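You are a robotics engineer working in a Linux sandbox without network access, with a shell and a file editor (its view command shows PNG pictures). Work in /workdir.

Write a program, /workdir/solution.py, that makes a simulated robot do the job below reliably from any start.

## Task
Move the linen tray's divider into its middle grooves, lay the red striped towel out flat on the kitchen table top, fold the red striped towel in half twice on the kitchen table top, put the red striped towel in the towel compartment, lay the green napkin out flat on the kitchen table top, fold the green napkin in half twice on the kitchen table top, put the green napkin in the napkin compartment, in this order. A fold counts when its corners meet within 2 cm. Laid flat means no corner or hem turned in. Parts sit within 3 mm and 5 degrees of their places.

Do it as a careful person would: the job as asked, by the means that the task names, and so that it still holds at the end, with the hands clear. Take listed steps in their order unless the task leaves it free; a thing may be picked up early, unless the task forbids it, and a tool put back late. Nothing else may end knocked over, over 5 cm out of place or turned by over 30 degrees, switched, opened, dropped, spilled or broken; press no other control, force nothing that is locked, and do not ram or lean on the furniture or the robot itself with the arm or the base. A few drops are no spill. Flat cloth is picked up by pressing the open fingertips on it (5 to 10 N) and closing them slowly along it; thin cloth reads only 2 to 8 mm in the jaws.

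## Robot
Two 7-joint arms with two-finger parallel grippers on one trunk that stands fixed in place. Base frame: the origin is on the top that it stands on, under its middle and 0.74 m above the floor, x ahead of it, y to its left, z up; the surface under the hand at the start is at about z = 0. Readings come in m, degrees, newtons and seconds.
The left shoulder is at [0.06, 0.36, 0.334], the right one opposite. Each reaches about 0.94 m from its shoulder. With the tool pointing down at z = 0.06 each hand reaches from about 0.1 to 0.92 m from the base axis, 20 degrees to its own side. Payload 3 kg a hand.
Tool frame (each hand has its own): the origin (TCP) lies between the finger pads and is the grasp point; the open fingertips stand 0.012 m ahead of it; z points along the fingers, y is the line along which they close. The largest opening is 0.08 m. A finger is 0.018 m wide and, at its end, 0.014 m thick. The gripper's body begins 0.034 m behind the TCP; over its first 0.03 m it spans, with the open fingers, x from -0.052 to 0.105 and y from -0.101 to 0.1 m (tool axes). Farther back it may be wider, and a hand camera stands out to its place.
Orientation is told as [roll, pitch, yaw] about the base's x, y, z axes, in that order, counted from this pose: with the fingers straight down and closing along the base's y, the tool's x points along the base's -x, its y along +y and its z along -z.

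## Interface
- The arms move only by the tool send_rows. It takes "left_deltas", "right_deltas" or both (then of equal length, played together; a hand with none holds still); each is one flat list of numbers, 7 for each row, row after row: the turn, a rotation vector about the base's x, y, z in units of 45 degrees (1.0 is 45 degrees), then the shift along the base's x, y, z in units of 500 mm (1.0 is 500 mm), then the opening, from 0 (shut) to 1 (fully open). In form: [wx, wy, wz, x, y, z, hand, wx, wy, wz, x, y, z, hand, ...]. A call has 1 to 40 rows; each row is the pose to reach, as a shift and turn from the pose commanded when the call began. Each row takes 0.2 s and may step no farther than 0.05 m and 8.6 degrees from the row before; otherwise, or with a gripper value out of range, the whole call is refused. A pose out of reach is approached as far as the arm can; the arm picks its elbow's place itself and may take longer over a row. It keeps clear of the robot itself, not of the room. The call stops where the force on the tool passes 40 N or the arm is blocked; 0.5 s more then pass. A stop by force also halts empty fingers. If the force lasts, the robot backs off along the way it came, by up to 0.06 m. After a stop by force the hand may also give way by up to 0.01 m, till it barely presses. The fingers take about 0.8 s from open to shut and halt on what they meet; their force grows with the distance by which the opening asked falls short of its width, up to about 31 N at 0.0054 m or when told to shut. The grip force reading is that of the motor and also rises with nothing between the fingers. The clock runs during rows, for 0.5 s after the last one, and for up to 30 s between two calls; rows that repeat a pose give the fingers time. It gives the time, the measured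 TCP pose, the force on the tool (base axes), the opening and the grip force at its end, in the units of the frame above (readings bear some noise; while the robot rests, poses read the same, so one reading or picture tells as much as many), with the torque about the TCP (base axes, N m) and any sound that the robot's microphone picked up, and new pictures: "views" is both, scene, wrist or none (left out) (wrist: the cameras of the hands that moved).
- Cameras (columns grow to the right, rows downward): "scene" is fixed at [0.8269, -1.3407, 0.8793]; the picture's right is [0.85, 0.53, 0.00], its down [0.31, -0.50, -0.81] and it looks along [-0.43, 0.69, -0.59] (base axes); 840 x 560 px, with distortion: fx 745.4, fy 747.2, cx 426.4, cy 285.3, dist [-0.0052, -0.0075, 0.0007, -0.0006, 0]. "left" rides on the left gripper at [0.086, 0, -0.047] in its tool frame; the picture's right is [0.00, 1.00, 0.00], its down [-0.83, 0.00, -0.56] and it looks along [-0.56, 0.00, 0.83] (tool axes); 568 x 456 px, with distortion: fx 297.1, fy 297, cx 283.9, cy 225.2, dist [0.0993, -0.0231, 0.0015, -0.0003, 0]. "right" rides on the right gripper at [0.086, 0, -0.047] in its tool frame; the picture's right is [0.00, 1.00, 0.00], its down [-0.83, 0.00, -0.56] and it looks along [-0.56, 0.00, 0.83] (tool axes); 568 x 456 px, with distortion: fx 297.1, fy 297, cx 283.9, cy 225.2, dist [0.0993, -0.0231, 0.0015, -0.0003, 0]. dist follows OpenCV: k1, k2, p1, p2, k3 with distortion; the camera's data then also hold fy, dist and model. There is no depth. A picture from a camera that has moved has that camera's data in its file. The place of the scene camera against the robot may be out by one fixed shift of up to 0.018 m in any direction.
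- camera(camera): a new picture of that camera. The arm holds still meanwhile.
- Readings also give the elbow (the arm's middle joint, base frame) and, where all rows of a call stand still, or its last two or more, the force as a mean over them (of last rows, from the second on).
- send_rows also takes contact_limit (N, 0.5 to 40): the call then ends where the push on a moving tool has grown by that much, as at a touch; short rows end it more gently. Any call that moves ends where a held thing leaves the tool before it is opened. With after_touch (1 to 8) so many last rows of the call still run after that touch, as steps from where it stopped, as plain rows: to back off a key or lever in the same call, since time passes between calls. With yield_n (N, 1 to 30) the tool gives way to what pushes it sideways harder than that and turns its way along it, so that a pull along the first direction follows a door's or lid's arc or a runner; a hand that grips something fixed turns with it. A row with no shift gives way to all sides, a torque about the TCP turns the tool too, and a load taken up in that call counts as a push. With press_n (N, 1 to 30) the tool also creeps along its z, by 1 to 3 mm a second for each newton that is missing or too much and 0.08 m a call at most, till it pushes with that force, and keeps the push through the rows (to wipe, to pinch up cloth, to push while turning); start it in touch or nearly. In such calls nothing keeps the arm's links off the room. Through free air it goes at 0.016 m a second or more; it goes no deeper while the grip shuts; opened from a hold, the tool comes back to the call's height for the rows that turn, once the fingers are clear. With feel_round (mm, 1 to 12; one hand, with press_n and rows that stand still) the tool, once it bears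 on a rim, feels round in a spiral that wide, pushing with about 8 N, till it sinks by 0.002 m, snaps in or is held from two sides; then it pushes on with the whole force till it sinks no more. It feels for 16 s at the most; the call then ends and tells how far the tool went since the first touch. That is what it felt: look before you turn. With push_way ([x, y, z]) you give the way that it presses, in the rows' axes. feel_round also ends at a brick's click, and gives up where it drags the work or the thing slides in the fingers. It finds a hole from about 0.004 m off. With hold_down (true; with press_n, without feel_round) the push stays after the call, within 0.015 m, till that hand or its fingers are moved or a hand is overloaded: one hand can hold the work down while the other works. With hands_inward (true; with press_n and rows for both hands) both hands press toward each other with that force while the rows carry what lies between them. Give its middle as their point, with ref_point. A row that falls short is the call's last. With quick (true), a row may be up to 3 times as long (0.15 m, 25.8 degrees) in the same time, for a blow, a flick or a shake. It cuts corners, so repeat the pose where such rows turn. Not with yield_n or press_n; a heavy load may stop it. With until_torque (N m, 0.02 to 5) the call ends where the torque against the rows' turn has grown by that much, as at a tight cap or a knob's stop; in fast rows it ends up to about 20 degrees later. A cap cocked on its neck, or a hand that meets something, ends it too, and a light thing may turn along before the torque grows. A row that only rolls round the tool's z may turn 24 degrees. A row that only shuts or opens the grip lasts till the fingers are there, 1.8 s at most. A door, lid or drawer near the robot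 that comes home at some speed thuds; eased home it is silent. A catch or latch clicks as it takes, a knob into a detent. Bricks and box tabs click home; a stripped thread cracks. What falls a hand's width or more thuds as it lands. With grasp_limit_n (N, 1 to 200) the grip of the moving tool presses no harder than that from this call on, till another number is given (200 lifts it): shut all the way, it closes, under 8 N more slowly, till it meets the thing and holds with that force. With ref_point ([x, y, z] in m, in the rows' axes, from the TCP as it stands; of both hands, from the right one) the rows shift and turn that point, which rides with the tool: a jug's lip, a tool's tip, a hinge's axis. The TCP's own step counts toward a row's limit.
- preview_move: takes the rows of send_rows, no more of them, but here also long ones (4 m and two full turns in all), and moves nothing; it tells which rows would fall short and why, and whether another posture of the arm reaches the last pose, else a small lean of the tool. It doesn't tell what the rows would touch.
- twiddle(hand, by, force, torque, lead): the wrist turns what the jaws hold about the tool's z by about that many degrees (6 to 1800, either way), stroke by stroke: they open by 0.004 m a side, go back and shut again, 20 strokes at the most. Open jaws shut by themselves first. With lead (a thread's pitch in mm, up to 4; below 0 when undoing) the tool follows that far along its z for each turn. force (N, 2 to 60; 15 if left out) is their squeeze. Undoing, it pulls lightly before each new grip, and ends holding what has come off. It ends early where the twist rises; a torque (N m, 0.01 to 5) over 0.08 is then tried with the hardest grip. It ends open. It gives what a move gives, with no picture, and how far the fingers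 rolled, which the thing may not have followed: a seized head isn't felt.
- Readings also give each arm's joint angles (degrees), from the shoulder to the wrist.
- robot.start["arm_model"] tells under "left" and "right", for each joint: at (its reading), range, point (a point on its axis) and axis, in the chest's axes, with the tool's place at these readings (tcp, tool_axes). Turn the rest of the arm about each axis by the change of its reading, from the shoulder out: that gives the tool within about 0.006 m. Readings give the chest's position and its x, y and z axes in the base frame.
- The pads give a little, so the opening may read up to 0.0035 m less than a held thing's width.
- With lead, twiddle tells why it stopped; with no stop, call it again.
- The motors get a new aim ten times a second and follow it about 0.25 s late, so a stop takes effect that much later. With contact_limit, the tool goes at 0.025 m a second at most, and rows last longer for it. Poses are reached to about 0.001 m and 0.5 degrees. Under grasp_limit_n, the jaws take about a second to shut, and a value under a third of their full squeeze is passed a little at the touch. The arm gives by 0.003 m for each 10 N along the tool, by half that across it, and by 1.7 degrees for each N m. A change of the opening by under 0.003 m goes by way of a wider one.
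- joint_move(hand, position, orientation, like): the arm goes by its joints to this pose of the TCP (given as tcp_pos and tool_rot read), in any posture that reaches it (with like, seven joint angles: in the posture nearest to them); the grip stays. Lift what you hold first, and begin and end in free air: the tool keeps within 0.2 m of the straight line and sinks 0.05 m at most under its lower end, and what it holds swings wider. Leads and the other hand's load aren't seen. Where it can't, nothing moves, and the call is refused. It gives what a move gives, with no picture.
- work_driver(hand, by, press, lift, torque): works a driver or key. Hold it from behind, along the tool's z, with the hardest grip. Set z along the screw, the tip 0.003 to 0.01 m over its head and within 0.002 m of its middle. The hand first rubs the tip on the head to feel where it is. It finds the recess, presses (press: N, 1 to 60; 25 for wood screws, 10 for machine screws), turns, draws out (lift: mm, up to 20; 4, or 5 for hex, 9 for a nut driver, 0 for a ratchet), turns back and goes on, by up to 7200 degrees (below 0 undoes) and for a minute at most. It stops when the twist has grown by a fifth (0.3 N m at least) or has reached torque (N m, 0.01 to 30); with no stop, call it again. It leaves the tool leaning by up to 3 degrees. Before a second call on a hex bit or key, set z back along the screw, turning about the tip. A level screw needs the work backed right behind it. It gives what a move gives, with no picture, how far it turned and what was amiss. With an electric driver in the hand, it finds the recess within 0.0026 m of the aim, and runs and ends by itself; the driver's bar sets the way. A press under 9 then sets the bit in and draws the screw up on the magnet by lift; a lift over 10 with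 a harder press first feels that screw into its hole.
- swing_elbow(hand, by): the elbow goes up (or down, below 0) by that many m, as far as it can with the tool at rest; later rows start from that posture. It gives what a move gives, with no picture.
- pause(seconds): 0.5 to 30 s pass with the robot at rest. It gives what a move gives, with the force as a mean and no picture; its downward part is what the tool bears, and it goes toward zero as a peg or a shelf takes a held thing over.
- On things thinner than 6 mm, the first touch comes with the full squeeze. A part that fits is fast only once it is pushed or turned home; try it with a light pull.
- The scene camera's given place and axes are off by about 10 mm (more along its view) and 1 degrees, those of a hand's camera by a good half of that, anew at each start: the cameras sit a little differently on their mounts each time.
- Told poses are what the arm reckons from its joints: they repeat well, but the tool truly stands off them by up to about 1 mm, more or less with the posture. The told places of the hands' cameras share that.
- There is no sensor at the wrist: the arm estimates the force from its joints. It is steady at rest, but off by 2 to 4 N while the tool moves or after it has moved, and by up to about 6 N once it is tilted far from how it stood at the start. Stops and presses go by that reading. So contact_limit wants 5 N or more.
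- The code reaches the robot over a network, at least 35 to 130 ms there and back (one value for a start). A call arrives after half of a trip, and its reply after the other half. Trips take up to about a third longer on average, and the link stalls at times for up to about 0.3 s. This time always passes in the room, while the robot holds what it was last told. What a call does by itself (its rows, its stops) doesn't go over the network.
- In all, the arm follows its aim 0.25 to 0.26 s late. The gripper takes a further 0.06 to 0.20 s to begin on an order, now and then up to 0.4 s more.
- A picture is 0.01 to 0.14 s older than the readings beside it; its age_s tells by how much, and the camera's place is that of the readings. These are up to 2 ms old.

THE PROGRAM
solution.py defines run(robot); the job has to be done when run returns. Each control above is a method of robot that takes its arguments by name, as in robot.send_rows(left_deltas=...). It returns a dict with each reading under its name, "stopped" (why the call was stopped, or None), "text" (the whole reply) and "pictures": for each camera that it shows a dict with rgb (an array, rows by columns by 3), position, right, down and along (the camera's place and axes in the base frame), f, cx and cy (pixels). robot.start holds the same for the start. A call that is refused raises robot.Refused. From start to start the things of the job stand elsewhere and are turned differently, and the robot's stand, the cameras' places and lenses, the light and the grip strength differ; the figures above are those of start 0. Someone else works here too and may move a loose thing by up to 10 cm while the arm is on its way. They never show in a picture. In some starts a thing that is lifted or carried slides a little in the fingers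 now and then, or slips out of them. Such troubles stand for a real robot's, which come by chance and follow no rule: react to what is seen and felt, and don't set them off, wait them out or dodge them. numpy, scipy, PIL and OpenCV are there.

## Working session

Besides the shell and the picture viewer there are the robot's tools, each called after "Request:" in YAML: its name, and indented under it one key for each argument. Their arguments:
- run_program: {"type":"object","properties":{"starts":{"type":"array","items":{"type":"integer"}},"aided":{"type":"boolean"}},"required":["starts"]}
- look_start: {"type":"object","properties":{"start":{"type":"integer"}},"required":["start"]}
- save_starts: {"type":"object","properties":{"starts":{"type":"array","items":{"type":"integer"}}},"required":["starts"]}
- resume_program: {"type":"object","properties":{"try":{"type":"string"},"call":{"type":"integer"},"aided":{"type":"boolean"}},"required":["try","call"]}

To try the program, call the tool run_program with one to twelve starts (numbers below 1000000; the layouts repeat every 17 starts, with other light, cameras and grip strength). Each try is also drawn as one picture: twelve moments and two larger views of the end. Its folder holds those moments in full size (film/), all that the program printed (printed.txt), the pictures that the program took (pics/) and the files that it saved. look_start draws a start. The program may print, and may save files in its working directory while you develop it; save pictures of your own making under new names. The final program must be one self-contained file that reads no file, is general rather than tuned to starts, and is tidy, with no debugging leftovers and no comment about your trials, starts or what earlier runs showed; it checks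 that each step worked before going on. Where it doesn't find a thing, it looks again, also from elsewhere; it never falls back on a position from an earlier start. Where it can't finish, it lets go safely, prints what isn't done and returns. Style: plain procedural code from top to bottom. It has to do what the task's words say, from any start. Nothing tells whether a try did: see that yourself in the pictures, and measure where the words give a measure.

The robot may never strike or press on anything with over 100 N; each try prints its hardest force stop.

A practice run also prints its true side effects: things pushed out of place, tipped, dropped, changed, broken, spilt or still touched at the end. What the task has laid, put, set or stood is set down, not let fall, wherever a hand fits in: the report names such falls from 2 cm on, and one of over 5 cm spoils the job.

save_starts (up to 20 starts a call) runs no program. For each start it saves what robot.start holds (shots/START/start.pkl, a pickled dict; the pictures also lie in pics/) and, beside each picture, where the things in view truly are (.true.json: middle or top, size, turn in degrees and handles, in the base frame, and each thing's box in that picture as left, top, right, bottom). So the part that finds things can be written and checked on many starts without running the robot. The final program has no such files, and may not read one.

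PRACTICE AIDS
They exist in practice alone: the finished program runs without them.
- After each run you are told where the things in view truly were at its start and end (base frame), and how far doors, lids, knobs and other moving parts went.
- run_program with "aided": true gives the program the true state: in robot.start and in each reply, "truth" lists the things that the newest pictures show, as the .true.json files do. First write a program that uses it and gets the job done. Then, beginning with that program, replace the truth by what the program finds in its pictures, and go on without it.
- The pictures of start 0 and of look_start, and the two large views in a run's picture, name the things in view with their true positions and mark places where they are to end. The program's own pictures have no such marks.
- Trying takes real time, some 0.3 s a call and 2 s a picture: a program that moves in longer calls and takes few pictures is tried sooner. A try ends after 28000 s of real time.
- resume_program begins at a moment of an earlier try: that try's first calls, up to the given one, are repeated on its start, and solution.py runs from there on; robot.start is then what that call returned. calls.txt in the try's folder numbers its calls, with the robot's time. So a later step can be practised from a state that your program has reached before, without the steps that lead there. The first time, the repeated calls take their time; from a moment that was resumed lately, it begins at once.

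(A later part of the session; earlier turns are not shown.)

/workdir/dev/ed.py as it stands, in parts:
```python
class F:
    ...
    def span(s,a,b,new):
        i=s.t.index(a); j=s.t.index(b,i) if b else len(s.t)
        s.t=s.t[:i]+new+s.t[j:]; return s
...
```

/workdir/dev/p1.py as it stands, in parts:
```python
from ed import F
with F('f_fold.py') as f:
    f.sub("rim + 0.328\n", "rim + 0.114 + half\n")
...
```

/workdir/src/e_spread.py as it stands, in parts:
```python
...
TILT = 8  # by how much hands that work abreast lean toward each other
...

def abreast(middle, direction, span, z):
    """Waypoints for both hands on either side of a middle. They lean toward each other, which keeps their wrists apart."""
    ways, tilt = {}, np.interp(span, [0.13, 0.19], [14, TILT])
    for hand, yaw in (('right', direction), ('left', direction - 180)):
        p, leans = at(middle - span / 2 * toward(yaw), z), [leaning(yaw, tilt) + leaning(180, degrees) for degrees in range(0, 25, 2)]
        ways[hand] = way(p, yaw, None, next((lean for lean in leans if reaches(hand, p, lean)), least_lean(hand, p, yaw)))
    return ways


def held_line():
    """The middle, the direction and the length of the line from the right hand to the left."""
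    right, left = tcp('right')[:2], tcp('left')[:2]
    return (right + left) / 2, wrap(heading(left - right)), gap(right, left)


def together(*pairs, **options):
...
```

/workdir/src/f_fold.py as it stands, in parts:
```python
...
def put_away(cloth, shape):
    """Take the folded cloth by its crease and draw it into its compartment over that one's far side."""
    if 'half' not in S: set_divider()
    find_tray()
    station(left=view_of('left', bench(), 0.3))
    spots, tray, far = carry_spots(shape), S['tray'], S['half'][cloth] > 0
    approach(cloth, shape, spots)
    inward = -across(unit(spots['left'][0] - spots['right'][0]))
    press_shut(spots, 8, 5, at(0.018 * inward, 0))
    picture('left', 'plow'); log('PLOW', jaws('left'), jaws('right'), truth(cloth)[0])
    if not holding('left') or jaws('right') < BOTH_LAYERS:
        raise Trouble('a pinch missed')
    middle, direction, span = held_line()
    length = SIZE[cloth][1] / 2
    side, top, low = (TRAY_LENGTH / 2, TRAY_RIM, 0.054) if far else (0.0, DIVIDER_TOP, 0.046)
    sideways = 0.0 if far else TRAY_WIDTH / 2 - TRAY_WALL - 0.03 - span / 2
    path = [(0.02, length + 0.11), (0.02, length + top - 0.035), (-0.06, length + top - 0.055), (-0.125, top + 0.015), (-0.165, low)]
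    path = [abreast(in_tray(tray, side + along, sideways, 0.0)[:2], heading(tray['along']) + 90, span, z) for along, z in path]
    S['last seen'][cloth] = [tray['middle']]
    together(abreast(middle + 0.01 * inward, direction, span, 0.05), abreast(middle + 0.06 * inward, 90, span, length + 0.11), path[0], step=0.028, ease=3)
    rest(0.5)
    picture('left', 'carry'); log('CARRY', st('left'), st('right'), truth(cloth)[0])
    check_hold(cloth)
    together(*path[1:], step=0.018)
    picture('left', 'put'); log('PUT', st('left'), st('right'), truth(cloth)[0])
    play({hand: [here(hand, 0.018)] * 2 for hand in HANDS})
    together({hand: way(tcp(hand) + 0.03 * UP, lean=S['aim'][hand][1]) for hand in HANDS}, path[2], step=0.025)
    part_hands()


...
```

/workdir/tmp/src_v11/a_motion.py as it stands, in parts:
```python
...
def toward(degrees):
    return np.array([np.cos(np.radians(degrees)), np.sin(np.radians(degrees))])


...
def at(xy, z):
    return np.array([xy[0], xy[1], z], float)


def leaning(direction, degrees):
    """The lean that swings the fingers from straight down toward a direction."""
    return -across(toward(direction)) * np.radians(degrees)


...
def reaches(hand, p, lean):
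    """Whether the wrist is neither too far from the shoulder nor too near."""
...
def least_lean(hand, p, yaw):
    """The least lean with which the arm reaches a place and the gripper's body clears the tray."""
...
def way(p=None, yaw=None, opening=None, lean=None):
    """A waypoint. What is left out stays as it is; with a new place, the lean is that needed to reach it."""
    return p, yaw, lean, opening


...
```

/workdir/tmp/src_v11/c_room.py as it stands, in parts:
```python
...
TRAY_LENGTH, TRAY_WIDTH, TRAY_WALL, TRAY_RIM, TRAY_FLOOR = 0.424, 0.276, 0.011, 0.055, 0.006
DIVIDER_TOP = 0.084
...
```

```bash
cd /workdir/dev && python - <<'EOF'
from ed import F
with F('e_spread.py') as f:
    f.span('def abreast','def held_line','''def abreast(middle, direction, span, z):
    """Waypoints for both hands on either side of a middle. They lean toward each other, which keeps their wrists apart.

    Close to the right shoulder, both swing toward it.
    """
    tilt = np.interp(span, [0.13, 0.19], [14, TILT])
    right, left = [at(middle + side * span / 2 * toward(direction), z) for side in (-1, 1)]
    swings = [(swing, leaning(direction, tilt - swing) + leaning(180, 0.7 * swing)) for swing in range(0, 25, 2)]
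    swing, right_lean = next((s for s in swings if reaches('right', right, s[1])), (0, least_lean('right', right, direction)))
    leans = (leaning(direction - 180, tilt + min(swing, 12)) + leaning(180, degrees) for degrees in range(0, 25, 2))
    left_lean = next((lean for lean in leans if reaches('left', left, lean)), least_lean('left', left, direction - 180))
    return {'right': way(right, direction, None, right_lean), 'left': way(left, direction - 180, None, left_lean)}


''')
with F('f_fold.py') as f:
    f.span("    side, top, low = ","    path = [abreast(","""    side, top, end = (TRAY_LENGTH / 2, TRAY_RIM, (-0.165, 0.054)) if far else (0.0, DIVIDER_TOP, (-0.152, 0.048))
    sideways = 0.0 if far else TRAY_WIDTH / 2 - TRAY_WALL - 0.026 - span / 2
    path = [(0.02, length + 0.11), (0.02, length + top - 0.035), (-0.06, length + top - 0.055), (end[0] + 0.04, top + 0.015), end]
""")
EOF
python k3.py | sed -n '/napkin f1/,$p' | tail -11 && cd .. && ./build.sh
```

```text
put
   r[436, 174, 14] ln[14, 0] hr22 q4 109 q7 -45 l[436, 301, 14] ln[-14, 0] hr22 q4 156 q7 -94 gap 48cc
   r[446, 174, 50] ln[14, 0] hr58 q4 109 q7 -46 l[446, 301, 50] ln[-14, 0] hr58 q4 154 q7 -122 gap 48cc
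   r[496, 174, 271] ln[14, 0] hr279 q4 100 q7 -47 l[496, 301, 271] ln[-14, 0] hr279 q4 144 q7 -97 gap 48cc
   r[373, -123, 271] ln[14, 0] hr195 q4 157 q7 -65 l[373, 4, 271] ln[-14, 0] hr220 q4 145 q7 -54 gap 48cc
   r[373, -123, 210] ln[14, 0] hr134 q4 161 q7 -70 l[373, 4, 210] ln[-14, 0] hr159 q4 148 q7 -59 gap 48cc
   r[293, -123, 190] ln[2, 8] hr123 q4 164 q7 -53 l[293, 4, 190] ln[-26, 0] hr137 q4 159 q7 -82 gap 50cc
   r[241, -123, 99] ln[0, 10] hr31 q4 170 q7 -55 l[241, 4, 99] ln[-26, 0] hr46 q4 152 q7 -129 gap 42ww
   r[201, -123, 48] ln[-2, 11] hr-24 q4 170 q7 -61 l[201, 4, 48] ln[-26, 0] hr-5 q4 165 q7 -14 gap 46cc
   l[201, 4, 78] REACH ln[-26, 0] hr25 q4 152 q7 -137 r[201, -123, 78] REACH ln[-2, 11] hr6 q4 172 q7 -53 gap 35ww
   r[293, -123, 190] ln[2, 8] hr123 q4 164 q7 -53 l[293, 4, 190] ln[-26, 0] hr137 q4 159 q7 -82 gap 50cc
1683 solution.py
```

```bash
cd /workdir; wc -l src/*.py; cat src/f_fold.py
```

```text
  265 src/a_motion.py
  282 src/b_vision.py
  133 src/c_room.py
  315 src/d_hands.py
  399 src/e_spread.py
  225 src/f_fold.py
   64 src/z_dev.py
 1683 total


# ---------------------------------------------------------------- folding and putting away

BOTH_LAYERS = 0.0032  # the least that the jaws read on four thicknesses of cloth
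JAMMED = 0.009  # from this reading on, cloth stands crosswise in the jaws


def folds_shown(shape, cloth):
    """0 for a cloth that lies flat and square to the table, 1 or 2 for one neatly folded so often, else None."""
    fit, (length, depth) = rectangle_of(shape), SIZE[cloth]
    log('RECT', fit['quad'], fit['missing'], fit['stray'], fit['length'], fit['depth'], shape['area'], truth(cloth))
    if shape['cut'] or fit['missing'].max() > 0.012 or fit['stray'] > 0.012:
        return None
    for folds, size in enumerate([(length, depth), (length / 2, depth), (length / 2, depth / 2)]):
        misfit = np.array(size) - [fit['length'], fit['depth']]
        if misfit.min() > -0.012 and misfit.max() < 0.009 + 0.003 * folds and over_table(fit['quad'], -0.012 if folds else -0.004).all():
            return folds
    return None


def spots_abreast(right, left, opening):
    """The pinches at two places, closing across the line between them; None if they are out of reach."""
    ways = abreast((right + left) / 2, wrap(heading(left - right)), gap(right, left), PINCH_Z)
    ways = {hand: (*w[:3], opening) for hand, w in ways.items()}
    return ways if all(can_press(hand, *w[:3], -6) and over_table(w[0], 0.003) for hand, w in ways.items()) else None


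def crease_spots(shape, folds):
    """The pinches at both ends of the next crease: the first one runs along x, the second along y."""
    quad = np.roll(rectangle_of(shape)['quad'], 1 - folds, 0)
    right, left = (quad[0] + quad[1]) / 2, (quad[2] + quad[3]) / 2
    along, insets = unit(left - right), (0.018, D['inset']) if folds else (0.015, 0.015)
    shift = -0.002 * across(along)
    return spots_abreast(right + shift + insets[0] * along, left + shift - insets[1] * along, PINCH)


def take_both_layers(spots):
    """Take a folded cloth by its middle line. At the open edge a pinch would only get the upper layer.

    So the left hand pinches both layers up at the folded edge; the right one closes loosely on that ridge and runs it out.
    """
    p, yaw, _, opening = spots['left']
    press_shut({'left': way(p, yaw, opening, leaning(yaw, 15))}, 10)
    if not holding('left'):
        raise Trouble('a pinch missed')
    end, yaw = spots['right'][:2]
    z, lean, along = tcp('left')[2] + 0.002, leaning(yaw, 16), unit(tcp('left')[:2] - end[:2])
    start = tcp('left')[:2] - D['near'] * along
    if D['raise']: lift_off(['left'], D['raise'])
    go('right', way(at(start, z + 0.025), lean=lean), way(at(start, z + 0.004), lean=lean), step=0.025)
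    go('right', way(at(start, z), lean=lean))
    picture('right', 'ridge')
    go('right', way(at(start - 0.0075 * along, z), opening=0.008, lean=lean), way(at(start - 0.009 * along, z), lean=lean), step=0.001)
    log('ZIP', jaws('right'), truth(D['cloth'])[0])
    go('right', way(at(end, z), lean=lean), step=0.008)
    grip(['right'], 0)
    squeeze_fully('right')
    picture('right', 'two'); log('TWO', jaws('right'), jaws('left'), truth(D['cloth'])[0])
    if not BOTH_LAYERS < jaws('right') < JAMMED:
        raise Trouble('the fingers did not get both layers')


def check_hold(cloth):
    if not all(holding(hand) for hand in HANDS):
        raise Trouble(f'the {cloth} is not in both hands')


def leave_crease():
    """Open both hands a little and take them away, the left one first."""
    play({hand: [here(hand, 0.02)] * 2 for hand in HANDS})
    move(step=0.015, **{hand: [way(tcp(hand) + 0.035 * UP, lean=S['aim'][hand][1])] for hand in HANDS})
    part_hands()


def part_hands():
    go('left', way(tcp('left') + [0.01, 0.08, 0.1], lean=S['aim']['left'][1]))


def fold(cloth, shape, folds):
    """Lift the cloth by both ends of its middle line, so that its halves fall together, and draw it down on the table again.

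    The first fold is drawn leftward, grazing the table at first; the second in over the table's front edge.
    """
    spots = crease_spots(shape, folds)
    approach(cloth, shape, spots)
    (take_both_layers if folds else press_shut)(spots)
    check_hold(cloth)
    middle, direction, span = held_line()
    half, front, rim = SIZE[cloth][folds] / 2, S['table']['front'], S['tray']['middle'][1] + TRAY_WIDTH / 2
    if folds:
        y, out = rim + 0.138 + span / 2, front + 0.038
        lifted = [((max(middle[0], front - 0.15), y - 0.01), half + 0.03), ((out, y - 0.015), half + 0.03)]
        laid = [((out, y - 0.015), half - 0.055), ((front - 0.05, y), 0.07), ((front - 0.09, y), 0.045), ((front - 0.136, y), D['low'])]
    else:
        x, end = front - 0.161, rim + 0.114 + half
        lifted = [((x, middle[1] - 0.05), half - 0.02), ((x, middle[1] - 0.1), half + 0.03), ((x, rim + 0.025), half + 0.025)]
        laid = [((x, rim + 0.04), half + 0.004), ((x, rim + 0.11), half - 0.012), ((x, rim + 0.15), half - 0.035), ((x, end - 0.035), 0.04), ((x, end), 0.02)]
    S['last seen'][cloth] = [bench()]
    together(abreast(middle, direction, span, 0.05), *[abreast(p, 90 * folds, span, z) for p, z in lifted], step=0.025, ease=3)
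    rest(0.5)
    picture('left', 'hung'); log('FOLD hung', st('left'), st('right'), truth(cloth)[0])
    check_hold(cloth)
    laid = [abreast(p, 90 * folds, span, z) for p, z in laid]
    for pose, share in zip(laid[-3:], (0.5, 1, 1)) if folds else ():
        pose['right'] = way(*pose['right'][:2], lean=pose['right'][2] + leaning(0, share * D['end']))
    together(*laid, step=0.02)
    picture('left', 'laid'); log('FOLD laid', st('left'), st('right'), truth(cloth)[0])
    leave_crease()


def carry_spots(shape):
    """The pinches at both ends of the second crease, with the near fingers beside the cloth."""
    quad = rectangle_of(shape)['quad']
    along = unit(quad[3] - quad[0])
    right, left = quad[[0, 3]] - 0.012 * across(along)
    return spots_abreast(right + 0.021 * along, left - 0.013 * along, 0.04)


def put_away(cloth, shape):
    """Take the folded cloth by its crease and draw it into its compartment over that one's far side."""
    if 'half' not in S: set_divider()
    find_tray()
    station(left=view_of('left', bench(), 0.3))
    spots, tray, far = carry_spots(shape), S['tray'], S['half'][cloth] > 0
    approach(cloth, shape, spots)
    inward = -across(unit(spots['left'][0] - spots['right'][0]))
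    press_shut(spots, 8, 5, at(0.018 * inward, 0))
    picture('left', 'plow'); log('PLOW', jaws('left'), jaws('right'), truth(cloth)[0])
    if not holding('left') or jaws('right') < BOTH_LAYERS:
        raise Trouble('a pinch missed')
    middle, direction, span = held_line()
    length = SIZE[cloth][1] / 2
    side, top, end = (TRAY_LENGTH / 2, TRAY_RIM, (-0.165, 0.054)) if far else (0.0, DIVIDER_TOP, (-0.152, 0.048))
    sideways = 0.0 if far else TRAY_WIDTH / 2 - TRAY_WALL - 0.026 - span / 2
    path = [(0.02, length + 0.11), (0.02, length + top - 0.035), (-0.06, length + top - 0.055), (end[0] + 0.04, top + 0.015), end]
    path = [abreast(in_tray(tray, side + along, sideways, 0.0)[:2], heading(tray['along']) + 90, span, z) for along, z in path]
    S['last seen'][cloth] = [tray['middle']]
    together(abreast(middle + 0.01 * inward, direction, span, 0.05), abreast(middle + 0.06 * inward, 90, span, length + 0.11), path[0], step=0.028, ease=3)
    rest(0.5)
    picture('left', 'carry'); log('CARRY', st('left'), st('right'), truth(cloth)[0])
    check_hold(cloth)
    together(*path[1:], step=0.018)
    picture('left', 'put'); log('PUT', st('left'), st('right'), truth(cloth)[0])
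    play({hand: [here(hand, 0.018)] * 2 for hand in HANDS})
    together({hand: way(tcp(hand) + 0.03 * UP, lean=S['aim'][hand][1]) for hand in HANDS}, path[2], step=0.025)
    part_hands()


def stowed(cloth):
    """Whether the cloth lies neatly folded in its compartment."""
    pic = find_tray()
    middle = in_tray(S['tray'], S['half'][cloth] * 0.103, 0.0, 0.0)
    shape = see_cloth(pic, cloth, box_round(middle, 0.15), TRAY_FLOOR + 0.005)
    log('STOWED', truth(cloth))
    return shape is not None and (folds_shown(shape, cloth) == 2 or D['lenient'])


def spread(cloth, shape):
    """The next step toward laying the cloth flat."""
    slides = slide_spots(shape, cloth) if not S['slid'] else None
    S['slid'] = bool(slides)
    if slides:
        return slide_back(cloth, shape, slides)
    hem = open_hem(shape, cloth) if S['passes'] < 6 and shape['area'] > 0.55 * np.prod(SIZE[cloth]) else None
    S['passes'] = S['passes'] + 1 if hem else 0
    if hem:
        lay_by_hem(cloth, shape, *hem)
    else:
        unfurl(cloth, shape)


def do_cloth(cloth):
    """Look at the cloth and do its next step, until it lies in its compartment. A spoilt step is done afresh."""
    S.update({'tried': [], 'laid outward': 0, 'passes': 0, 'slid': False})
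    folded = snags = 0
    for attempt in range(60):
        if S['now']['clock'] > D['until']: return
        try:
            shape = find(cloth)
            folds = folds_shown(shape, cloth) if snags < 3 else None
            log('STATE', folds, folded, S['passes'], truth(cloth)[1])
            folds = dev_lenient(shape, cloth, folds, folded, S['passes']) if snags < 3 else None
            if folds == folded == 2 and carry_spots(shape):
                put_away(cloth, shape)
                if stowed(cloth):
                    return
            elif folds in (0, 1) and folds <= folded and crease_spots(shape, folds):
                folded, S['passes'] = folds + 1, 0
                fold(cloth, shape, folds)
            else:
                folded = 0
                spread(cloth, shape)
            snags = 0
        except Trouble as trouble:
            log('TROUBLE', trouble, st('left'), st('right'))
            snags += 1
            recover(cloth)
    raise Trouble(f'the {cloth} is not folded and put away')


def recover(cloth):
    for attempt in range(3):
        try:
            return set_down(cloth)
        except Trouble as trouble:
            log('TROUBLE in set_down', trouble, st('left'), st('right'))
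    grip(HANDS, PINCH)


def run(robot):
    S.update({'robot': robot, 'now': {k: v for k, v in robot.start.items() if k != 'pictures'}, 'aim': {}, 'wood': {},
              'mount': {hand: np.zeros(6) for hand in HANDS}, 'last seen': {'towel': [], 'napkin': []}})
    for hand in HANDS:
        read_aim(hand, 0, WIDE)
    dev_start(robot)
    try:
        survey()
        find_tray()
        if D['dry']: return dev_dry()
        do_cloth(D['cloth'])
        D['cloth'] = 'towel' if D['cloth'] == 'napkin' else 'napkin'
        do_cloth(D['cloth'])
    except Exception:
        log(traceback.format_exc())
```

```bash
cd /workdir; cat src/a_motion.py; cat src/z_dev.py; cat dev/k3.py
```

```text
"""Set the linen tray's divider, then lay out, fold twice and put away the towel and the napkin.

Lengths are in metres and angles in degrees, in the robot's base frame.
"""
import cv2
import numpy as np
from scipy.optimize import least_squares
from scipy.spatial.transform import Rotation

HANDS = ('left', 'right')
OTHER = {'left': 'right', 'right': 'left'}
SIDE = {'left': 1, 'right': -1}
SHOULDER = {'left': np.array([0.06, 0.36]), 'right': np.array([0.06, -0.36])}
SHOULDER_Z = 0.334
FINGERS_DOWN = np.diag([-1.0, 1.0, -1.0])
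CAMERA_IN_TOOL = np.array([0.086, 0.0, -0.047])
CAMERA_SLANT = 34
BODY = np.array([(x, y, -0.034) for x in (-0.052, 0, 0.052) for y in np.linspace(-0.101, 0.101, 9)]
                + [(x, y, -0.034) for x in (0.08, 0.105) for y in (-0.035, 0, 0.035)])
WIDE = 0.08
UP = np.array([0.0, 0.0, 1.0])

S = {}  # the robot, its latest readings and what has been measured in the room


class Trouble(Exception):
    """A step did not work."""


# ---------------------------------------------------------------- geometry

def unit(v):
    return np.asarray(v, float) / max(np.linalg.norm(v), 1e-9)


def gap(a, b):
    return float(np.linalg.norm(np.asarray(a, float) - b))


def heading(v):
    return float(np.degrees(np.arctan2(v[1], v[0])))


def toward(degrees):
    return np.array([np.cos(np.radians(degrees)), np.sin(np.radians(degrees))])


def across(v):
    return np.array([-v[1], v[0]])


def wrap(angle, period=360):
    return (angle + period / 2) % period - period / 2


def at(xy, z):
    return np.array([xy[0], xy[1], z], float)


def leaning(direction, degrees):
    """The lean that swings the fingers from straight down toward a direction."""
    return -across(toward(direction)) * np.radians(degrees)


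def tool_axes(yaw, lean):
    turn = Rotation.from_rotvec([lean[0], lean[1], 0]) * Rotation.from_euler('z', yaw, degrees=True)
    return turn.as_matrix() @ FINGERS_DOWN


def bearing(hand, p):
    return heading(np.asarray(p[:2]) - SHOULDER[hand])


def radius(hand, p):
    return gap(p[:2], SHOULDER[hand])


def reaches(hand, p, lean):
    """Whether the wrist is neither too far from the shoulder nor too near."""
    fingers = tool_axes(0, lean)[:, 2]
    wrist = p - 0.21 * fingers
    s = fingers[:2] @ toward(bearing(hand, wrist))
    out, up = radius(hand, wrist) - 0.088 * np.sqrt(1 - s * s), wrist[2] - 0.088 * s - SHOULDER_Z
    return np.hypot(out, up) <= 0.685 and out >= np.interp(p[2], [0.02, 0.15, 0.3], [0.198, 0.255, 0.28])


def headroom(p, yaw, lean):
    """How far the gripper's body stays over the table, the tray's rim and the divider."""
    body = p + BODY @ tool_axes(yaw, lean).T
    along = (body[:, :2] - S['tray']['middle']) @ S['tray']['along']
    under = np.where(over_tray(body, 0.006), np.where(np.abs(along) < 0.055, DIVIDER_TOP, TRAY_RIM), 0)
    return float(np.min(body[:, 2] - under))


def least_lean(hand, p, yaw):
    """The least lean with which the arm reaches a place and the gripper's body clears the tray."""
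    leans = (leaning(bearing(hand, p), degrees) for degrees in sorted(range(-44, 86, 2), key=abs))
    lean = next((lean for lean in leans if reaches(hand, p, lean)), np.zeros(2))
    if p[2] > 0.08:
        return lean
    leans = (lean + leaning(-90 if p[1] > S['tray']['middle'][1] else 90, degrees) for degrees in range(0, 33, 2))
    return max(leans, key=lambda lean: min(headroom(p, yaw, lean), 0.005))


def easy_yaw(hand, p, yaw, period=360):
    """The equivalent yaw nearest to the middle of the wrist's range."""
    middle = bearing(hand, p) - 45 * SIDE[hand]
    return middle + wrap(yaw - middle, period)


# ---------------------------------------------------------------- motion

def call(control, **arguments):
    try:
        reply = getattr(S['robot'], control)(**arguments)
    except S['robot'].Refused as refusal:
        raise Trouble(f'{control} was refused: {refusal}')
    S['now'].update({k: v for k, v in reply.items() if k != 'pictures'})
    dev_call(reply)
    return reply


def tcp(hand):
    return np.array(S['now'][hand + '_tcp_pos'], float)


def axes(hand):
    return Rotation.from_euler('xyz', S['now'][hand + '_tool_rot'], degrees=True).as_matrix() @ FINGERS_DOWN


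def jaws(hand):
    return S['now'][hand + '_gripper_width']


def squeeze(hand):
    return S['now'][hand + '_grasp_force']


def holding(hand):
    return S['aim'][hand][2] == 0 and jaws(hand) > 0.0004


def read_aim(hand, near_yaw, opening):
    """Take the measured orientation as the commanded one."""
    lean = Rotation.align_vectors([axes(hand)[:, 2]], [-UP])[0]
    yaw = heading((lean.inv().as_matrix() @ axes(hand) @ FINGERS_DOWN)[:, 0])
    S['aim'][hand] = (near_yaw + wrap(yaw - near_yaw), lean.as_rotvec()[:2], opening)


def way(p=None, yaw=None, opening=None, lean=None):
    """A waypoint. What is left out stays as it is; with a new place, the lean is that needed to reach it."""
    return p, yaw, lean, opening


def viewpoint(camera, yaw, slant):
    """The waypoint that puts a hand's camera at a place, looking so far up from straight down."""
    lean = leaning(yaw, slant - CAMERA_SLANT)
    return way(np.array(camera, float) - tool_axes(yaw, lean) @ CAMERA_IN_TOOL, yaw, WIDE, lean)


def here(hand, opening=None):
    yaw, lean, aimed = S['aim'][hand]
    return tcp(hand), yaw, lean, aimed if opening is None else opening


def between(a, b, share):
    return tuple(x + share * (y - x) for x, y in zip(a, b))


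def turn_between(a, b):
    return np.degrees(Rotation.from_matrix(tool_axes(*a[1:3]) @ tool_axes(*b[1:3]).T).magnitude())


def plan(ways, step, ease):
    """Rows through the waypoints of one hand or both. With ease, they start and end gently over so many rows."""
    nodes = {}
    for hand, points in ways.items():
        nodes[hand] = [here(hand)]
        for p, yaw, lean, opening in points:
            if p is not None:
                p = np.array(p, float)
                lean = least_lean(hand, p, nodes[hand][-1][1] if yaw is None else yaw) if lean is None else np.array(lean, float)
            nodes[hand].append(tuple(old if new is None else new for old, new in zip(nodes[hand][-1], (p, yaw, lean, opening))))
    legs = []
    for k in range(len(points)):
        rows = 1e-3
        for path in nodes.values():
            parts = [between(path[k], path[k + 1], share) for share in np.linspace(0, 1, 7)]
            turn = 6 * max(turn_between(a, b) for a, b in zip(parts, parts[1:]))
            rows = max(rows, gap(path[k][0], path[k + 1][0]) / step, turn / 8.0)
        legs.append(rows if ease else np.ceil(rows))
    ends = np.r_[0, np.cumsum(legs)]
    count = int(np.ceil(ends[-1] + ease))
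    pace = np.minimum(np.minimum(np.arange(count), np.arange(count)[::-1]) + 0.5, max(ease, 0.5))
    places = np.interp(np.cumsum(pace) / pace.sum() * ends[-1], ends, np.arange(len(ends)))
    leg = np.minimum(places.astype(int), len(legs) - 1)
    return {hand: [between(path[k], path[k + 1], s - k) for k, s in zip(leg, places)] for hand, path in nodes.items()}


def deltas(hand, rows):
    flat = []
    for p, yaw, lean, opening in rows:
        turn = Rotation.from_matrix(tool_axes(yaw, lean) @ axes(hand).T).as_rotvec(degrees=True)
        flat += [*(turn / 45), *((p - tcp(hand)) / 0.5), np.clip(opening / WIDE, 0, 1)]
    return [float(x) for x in flat]


def play(rows, **options):
    """Send rows; returns why they ended early, or None."""
    for first in range(0, len(next(iter(rows.values()))), 40):
        part = {hand: rows[hand][first:first + 40] for hand in rows}
        reply = call('send_rows', **{hand + '_deltas': deltas(hand, part[hand]) for hand in part}, **options)
        why = reply['stopped'] or ('out of reach' if 'out of reach' in reply['text'] else None)
        for hand in part:
            S['aim'][hand] = part[hand][-1][1:]
            if why:
                row = min(part[hand], key=lambda r: gap(r[0], tcp(hand)) + 0.1 * np.linalg.norm(tool_axes(*r[1:3]) - axes(hand)))
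                read_aim(hand, row[1], row[3])
        if why:
            log('   !!', why[:110], [l for l in reply['text'].split('\n') if 'out of reach' in l], *[st(h) for h in rows])
            return why
    return None


def raise_elbow(hand, beyond):
    """Bring an elbow that has swung sideways by so many degrees back up, and a shoulder that has turned over back round."""
    q = S['now'][hand + '_joint angles']
    try:
        if abs(q[2]) > 90 and S['aim'][hand][2] > 0 and tcp(hand)[2] > 0.2:
            call('joint_move', hand=hand, position=tcp(hand).tolist(), orientation=list(S['now'][hand + '_tool_rot']),
                 like=[float(angle) for angle in (wrap(q[0] + q[2]), -q[1], 0, q[3], 0, q[5], q[6])])
            log('UNFLIP', q, st(hand))
        elif abs(q[2]) >= beyond:
            call('swing_elbow', hand=hand, by=0.3)
            log('elbow', q, st(hand))
    except Trouble as trouble:
        log('ELBOW refused', trouble, q)


def move(step=0.045, ease=0, **ways):
    """Take one hand or both through their waypoints, given as left=[...] and right=[...]."""
    rows = plan(ways, step, ease)
    why = play(rows)
    if why and 'in row 1 ' in why and 'left the tool' not in why:  # a push that was left over from the last call
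        rows = plan(ways, step, ease)
        why = play(rows)
    if why == 'out of reach':
        for hand in rows:
            raise_elbow(hand, 10)
        done = min(range(len(rows[hand])), key=lambda k: sum(gap(rows[h][k][0], tcp(h)) + 0.002 * turn_between(rows[h][k], here(h)) for h in rows))
        why = play(plan({h: rows[h][done:][::-3][::-1] for h in rows}, step, 0))
    if why and ('left the tool' in why or any(gap(rows[h][-1][0], tcp(h)) > 0.012 for h in rows)):
        raise Trouble(why)


def go(hand, *points, **options):
    move(**{hand: points}, **options)


def grip(hands, opening):
    return play({hand: [here(hand, opening)] for hand in hands})


def rest(seconds):
    call('pause', seconds=seconds)


import time, pickle, traceback
D = {'t0': time.time(), 'n': 0, 'calls': 0, 'truth': None, 'lane': 0}
def log(*a):
    def plain(x):
        if isinstance(x, (np.ndarray, float, np.floating)): return np.round(x, 4).tolist()
        if isinstance(x, (list, tuple)): return [plain(y) for y in x]
        if isinstance(x, dict): return {k: plain(y) for k, y in x.items()}
        return x
    t = ' '.join(str(plain(x)) for x in a)
    if D.get('quiet'): return
    with open('log.txt', 'a') as f: f.write(f"[{time.time()-D['t0']:.0f}s {S['now']['clock']:.1f} c{D['calls']}] {t}\n")
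def st(h):
    L = S['now']
    return f"{h[0].upper()} {np.round(L[h+'_tcp_pos'],3).tolist()} {[int(x) for x in L[h+'_tool_rot']]} F{[int(x) for x in L[h+'_contact_force']]} w{L[h+'_gripper_width']} g{L[h+'_grasp_force']:.0f} q{[int(x) for x in L[h+'_joint angles']]}"
def dev_call(reply):
    D['calls'] += 1
    if S['now']['clock'] > D['until'] + 45: raise SystemError('dev clock cap')
    if reply.get('truth'): D['truth'] = reply['truth']
def dev_save(pic, tag):
    D['n'] += 1
    png = cv2.imencode('.png', pic['rgb'][:, :, ::-1])[1]
    keep = {k: v for k, v in S.items() if k not in ('robot', 'now')}
    pickle.dump({'pic': {**pic, 'rgb': None}, 'png': png, 'truth': D['truth'], 'S': keep, 'calls': D['calls'],
                 'now': {k: v for k, v in S['now'].items() if k not in ('arm_model', 'truth')}}, open(f"s{D['n']:03d}_{pic['hand']}_{tag}.pkl", 'wb'))
def truth(cloth):
    for t in D['truth'] or []:
        if cloth in t['name'] and 'own_corners' in t: return np.array(t['own_corners']), t['lies_open']
    return np.zeros((4, 3)), None
LAYOUTS = [0.3734, 0.3442, 0.3581, 0.4321, 0.4224, 0.4454, 0.4293, 0.3984, 0.3761, 0.4456, 0.3932, 0.3126, 0.3457, 0.4309, 0.3882, 0.3931, 0.3596]
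LAYOUTZ = [0.3248, 0.306, 0.3199, 0.3388, 0.314, 0.3119, 0.3562, 0.2675, 0.283, 0.3378, 0.2905, 0.3486, 0.3541, 0.3414, 0.2712, 0.261, 0.2641]
D.update(cloth='towel', lenient=True, until=760, dry=False, inset=0.009, near=0.105, low=0.03, end=0); D['raise'] = 0
def layout(robot):
    p = robot.start['right_tcp_pos']
    return int(np.argmin(np.hypot(np.array(LAYOUTS) - p[0], np.array(LAYOUTZ) - p[2])))
def dev_lenient(shape, cloth, folds, folded, laid):
    if folds is not None or not D['lenient']: return folds
    fit, (L, W) = rectangle_of(shape), SIZE[cloth]
    size = [(L, W), (L / 2, W), (L / 2, W / 2)][folded]
    near = np.abs(np.array(size) - [fit['length'], fit['depth']]).max() < (0.03 if folded else 0.014) and fit['missing'].max() < 0.025 and over_table(fit['quad'], -0.012).all()
    if near and (folded or laid >= 4):
        log('LENIENT', folded)
        return folded
def dev_start(robot):
    k = layout(robot); j = k // 2
    D.update(lane=k, cloth=['towel', 'napkin'][k % 2], inset=[0.009, 0.006][j in (1, 4)], near=[0.105, 0.097][j in (2, 3)], end=[0, 20][j % 2])
    D['raise'] = [0, 0.008][j in (0, 3, 4)]
    log('lane', {x: D[x] for x in ('lane', 'cloth', 'inset', 'near', 'end', 'raise')})
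def dev_rect(x0, x1, y0, y1):
    q = np.array([(x0, y0), (x1, y0), (x1, y1), (x0, y1)])
    return {'outline': evenly(np.concatenate([a + np.linspace(0, 1, 200)[:, None] * (b - a) for a, b in zip(q, np.roll(q, -1, 0))]))}
def dev_dry():
    g = globals(); cloth = D['cloth']; L, W = SIZE[cloth]; y = middle_line(cloth); part = D['lane'] // 2
    g.update(holding=lambda h: S['aim'][h][2] == 0, still_there=lambda *a: True, squeeze_fully=lambda h: None, get_both_layers=lambda s: None,
             picture=(lambda f: lambda h, t='': f(h, t) if t in ('tray', 'div') else None)(picture))
    look = lambda: station(left=viewpoint(at(bench() + [0.085, -0.015], 0.46), 0, 0), right=BESIDE_BENCH)
    look()
    if part == 0: fold(cloth, dev_rect(0.603 - W, 0.603, y - L / 2, y + L / 2), 0)
    if part == 1: fold(cloth, dev_rect(0.593 - W, 0.593, 0.155, 0.155 + L / 2), 1)
    if part == 2:
        S['half'] = {'towel': 1, 'napkin': -1}; g.update(jaws=lambda h: max(S['now'][h + '_gripper_width'], 0.003)); g.update(find_tray=lambda: None)
        put_away(cloth, dev_rect(0.585 - W / 2, 0.585, 0.153, 0.153 + L / 2))
    look(); log('DONE')
# offline check of fold / put_away waypoints: reach, headroom, arm gap
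import o,kin,numpy as np,sys
from o import *
G=o.__dict__
def show(ws):
    out=[];qs={}
    for h,w in ws.items():
        yaw=w[1] if w[1] is not None else S['aim'][h][0]
        q,e=kin.ik(h,w[0],tool_axes(yaw,w[2])); qs[h]=q
        out.append(f"{h[0]}{np.round(w[0]*1000).astype(int).tolist()} {'' if reaches(h,w[0],w[2]) else 'REACH '}{'' if e<2 else 'ERR '}ln{np.round(np.degrees(w[2])).astype(int).tolist()} hr{headroom(w[0],yaw,w[2])*1000:.0f} q4 {q[3]:.0f} q7 {q[6]:.0f}")
        S['now'][h+'_tcp_pos']=w[0]; S['aim'][h]=(yaw,w[2],0)
    a=kin.gap(qs['left'],qs['right']); print('  ',*out,f"gap {a[0]*1000:.0f}{a[1][0]}{a[2][0]}")
nop=lambda *a,**k:None
G.update(approach=lambda c,s,sp:show(sp),press_shut=nop,take_both_layers=nop,check_hold=nop,rest=nop,picture=nop,leave_crease=nop,st=nop,find_tray=nop,station=nop,play=nop,part_hands=nop,jaws=lambda h:0.004,
  together=lambda *ps,**k:[show(p) for p in ps])
S.update({'now':{},'aim':{},'last seen':{},'half':{'towel':1,'napkin':-1}})
for cloth in SIZE:
    L,W=SIZE[cloth]; y=middle_line(cloth); print(cloth,'f1')
    fold(cloth,dev_rect(0.603-W,0.603,y-L/2,y+L/2),0); print('f2')
    fold(cloth,dev_rect(0.593-W,0.593,0.155,0.155+L/2),1); print('put')
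    put_away(cloth,dev_rect(0.585-W/2,0.585,0.153,0.153+L/2))
```

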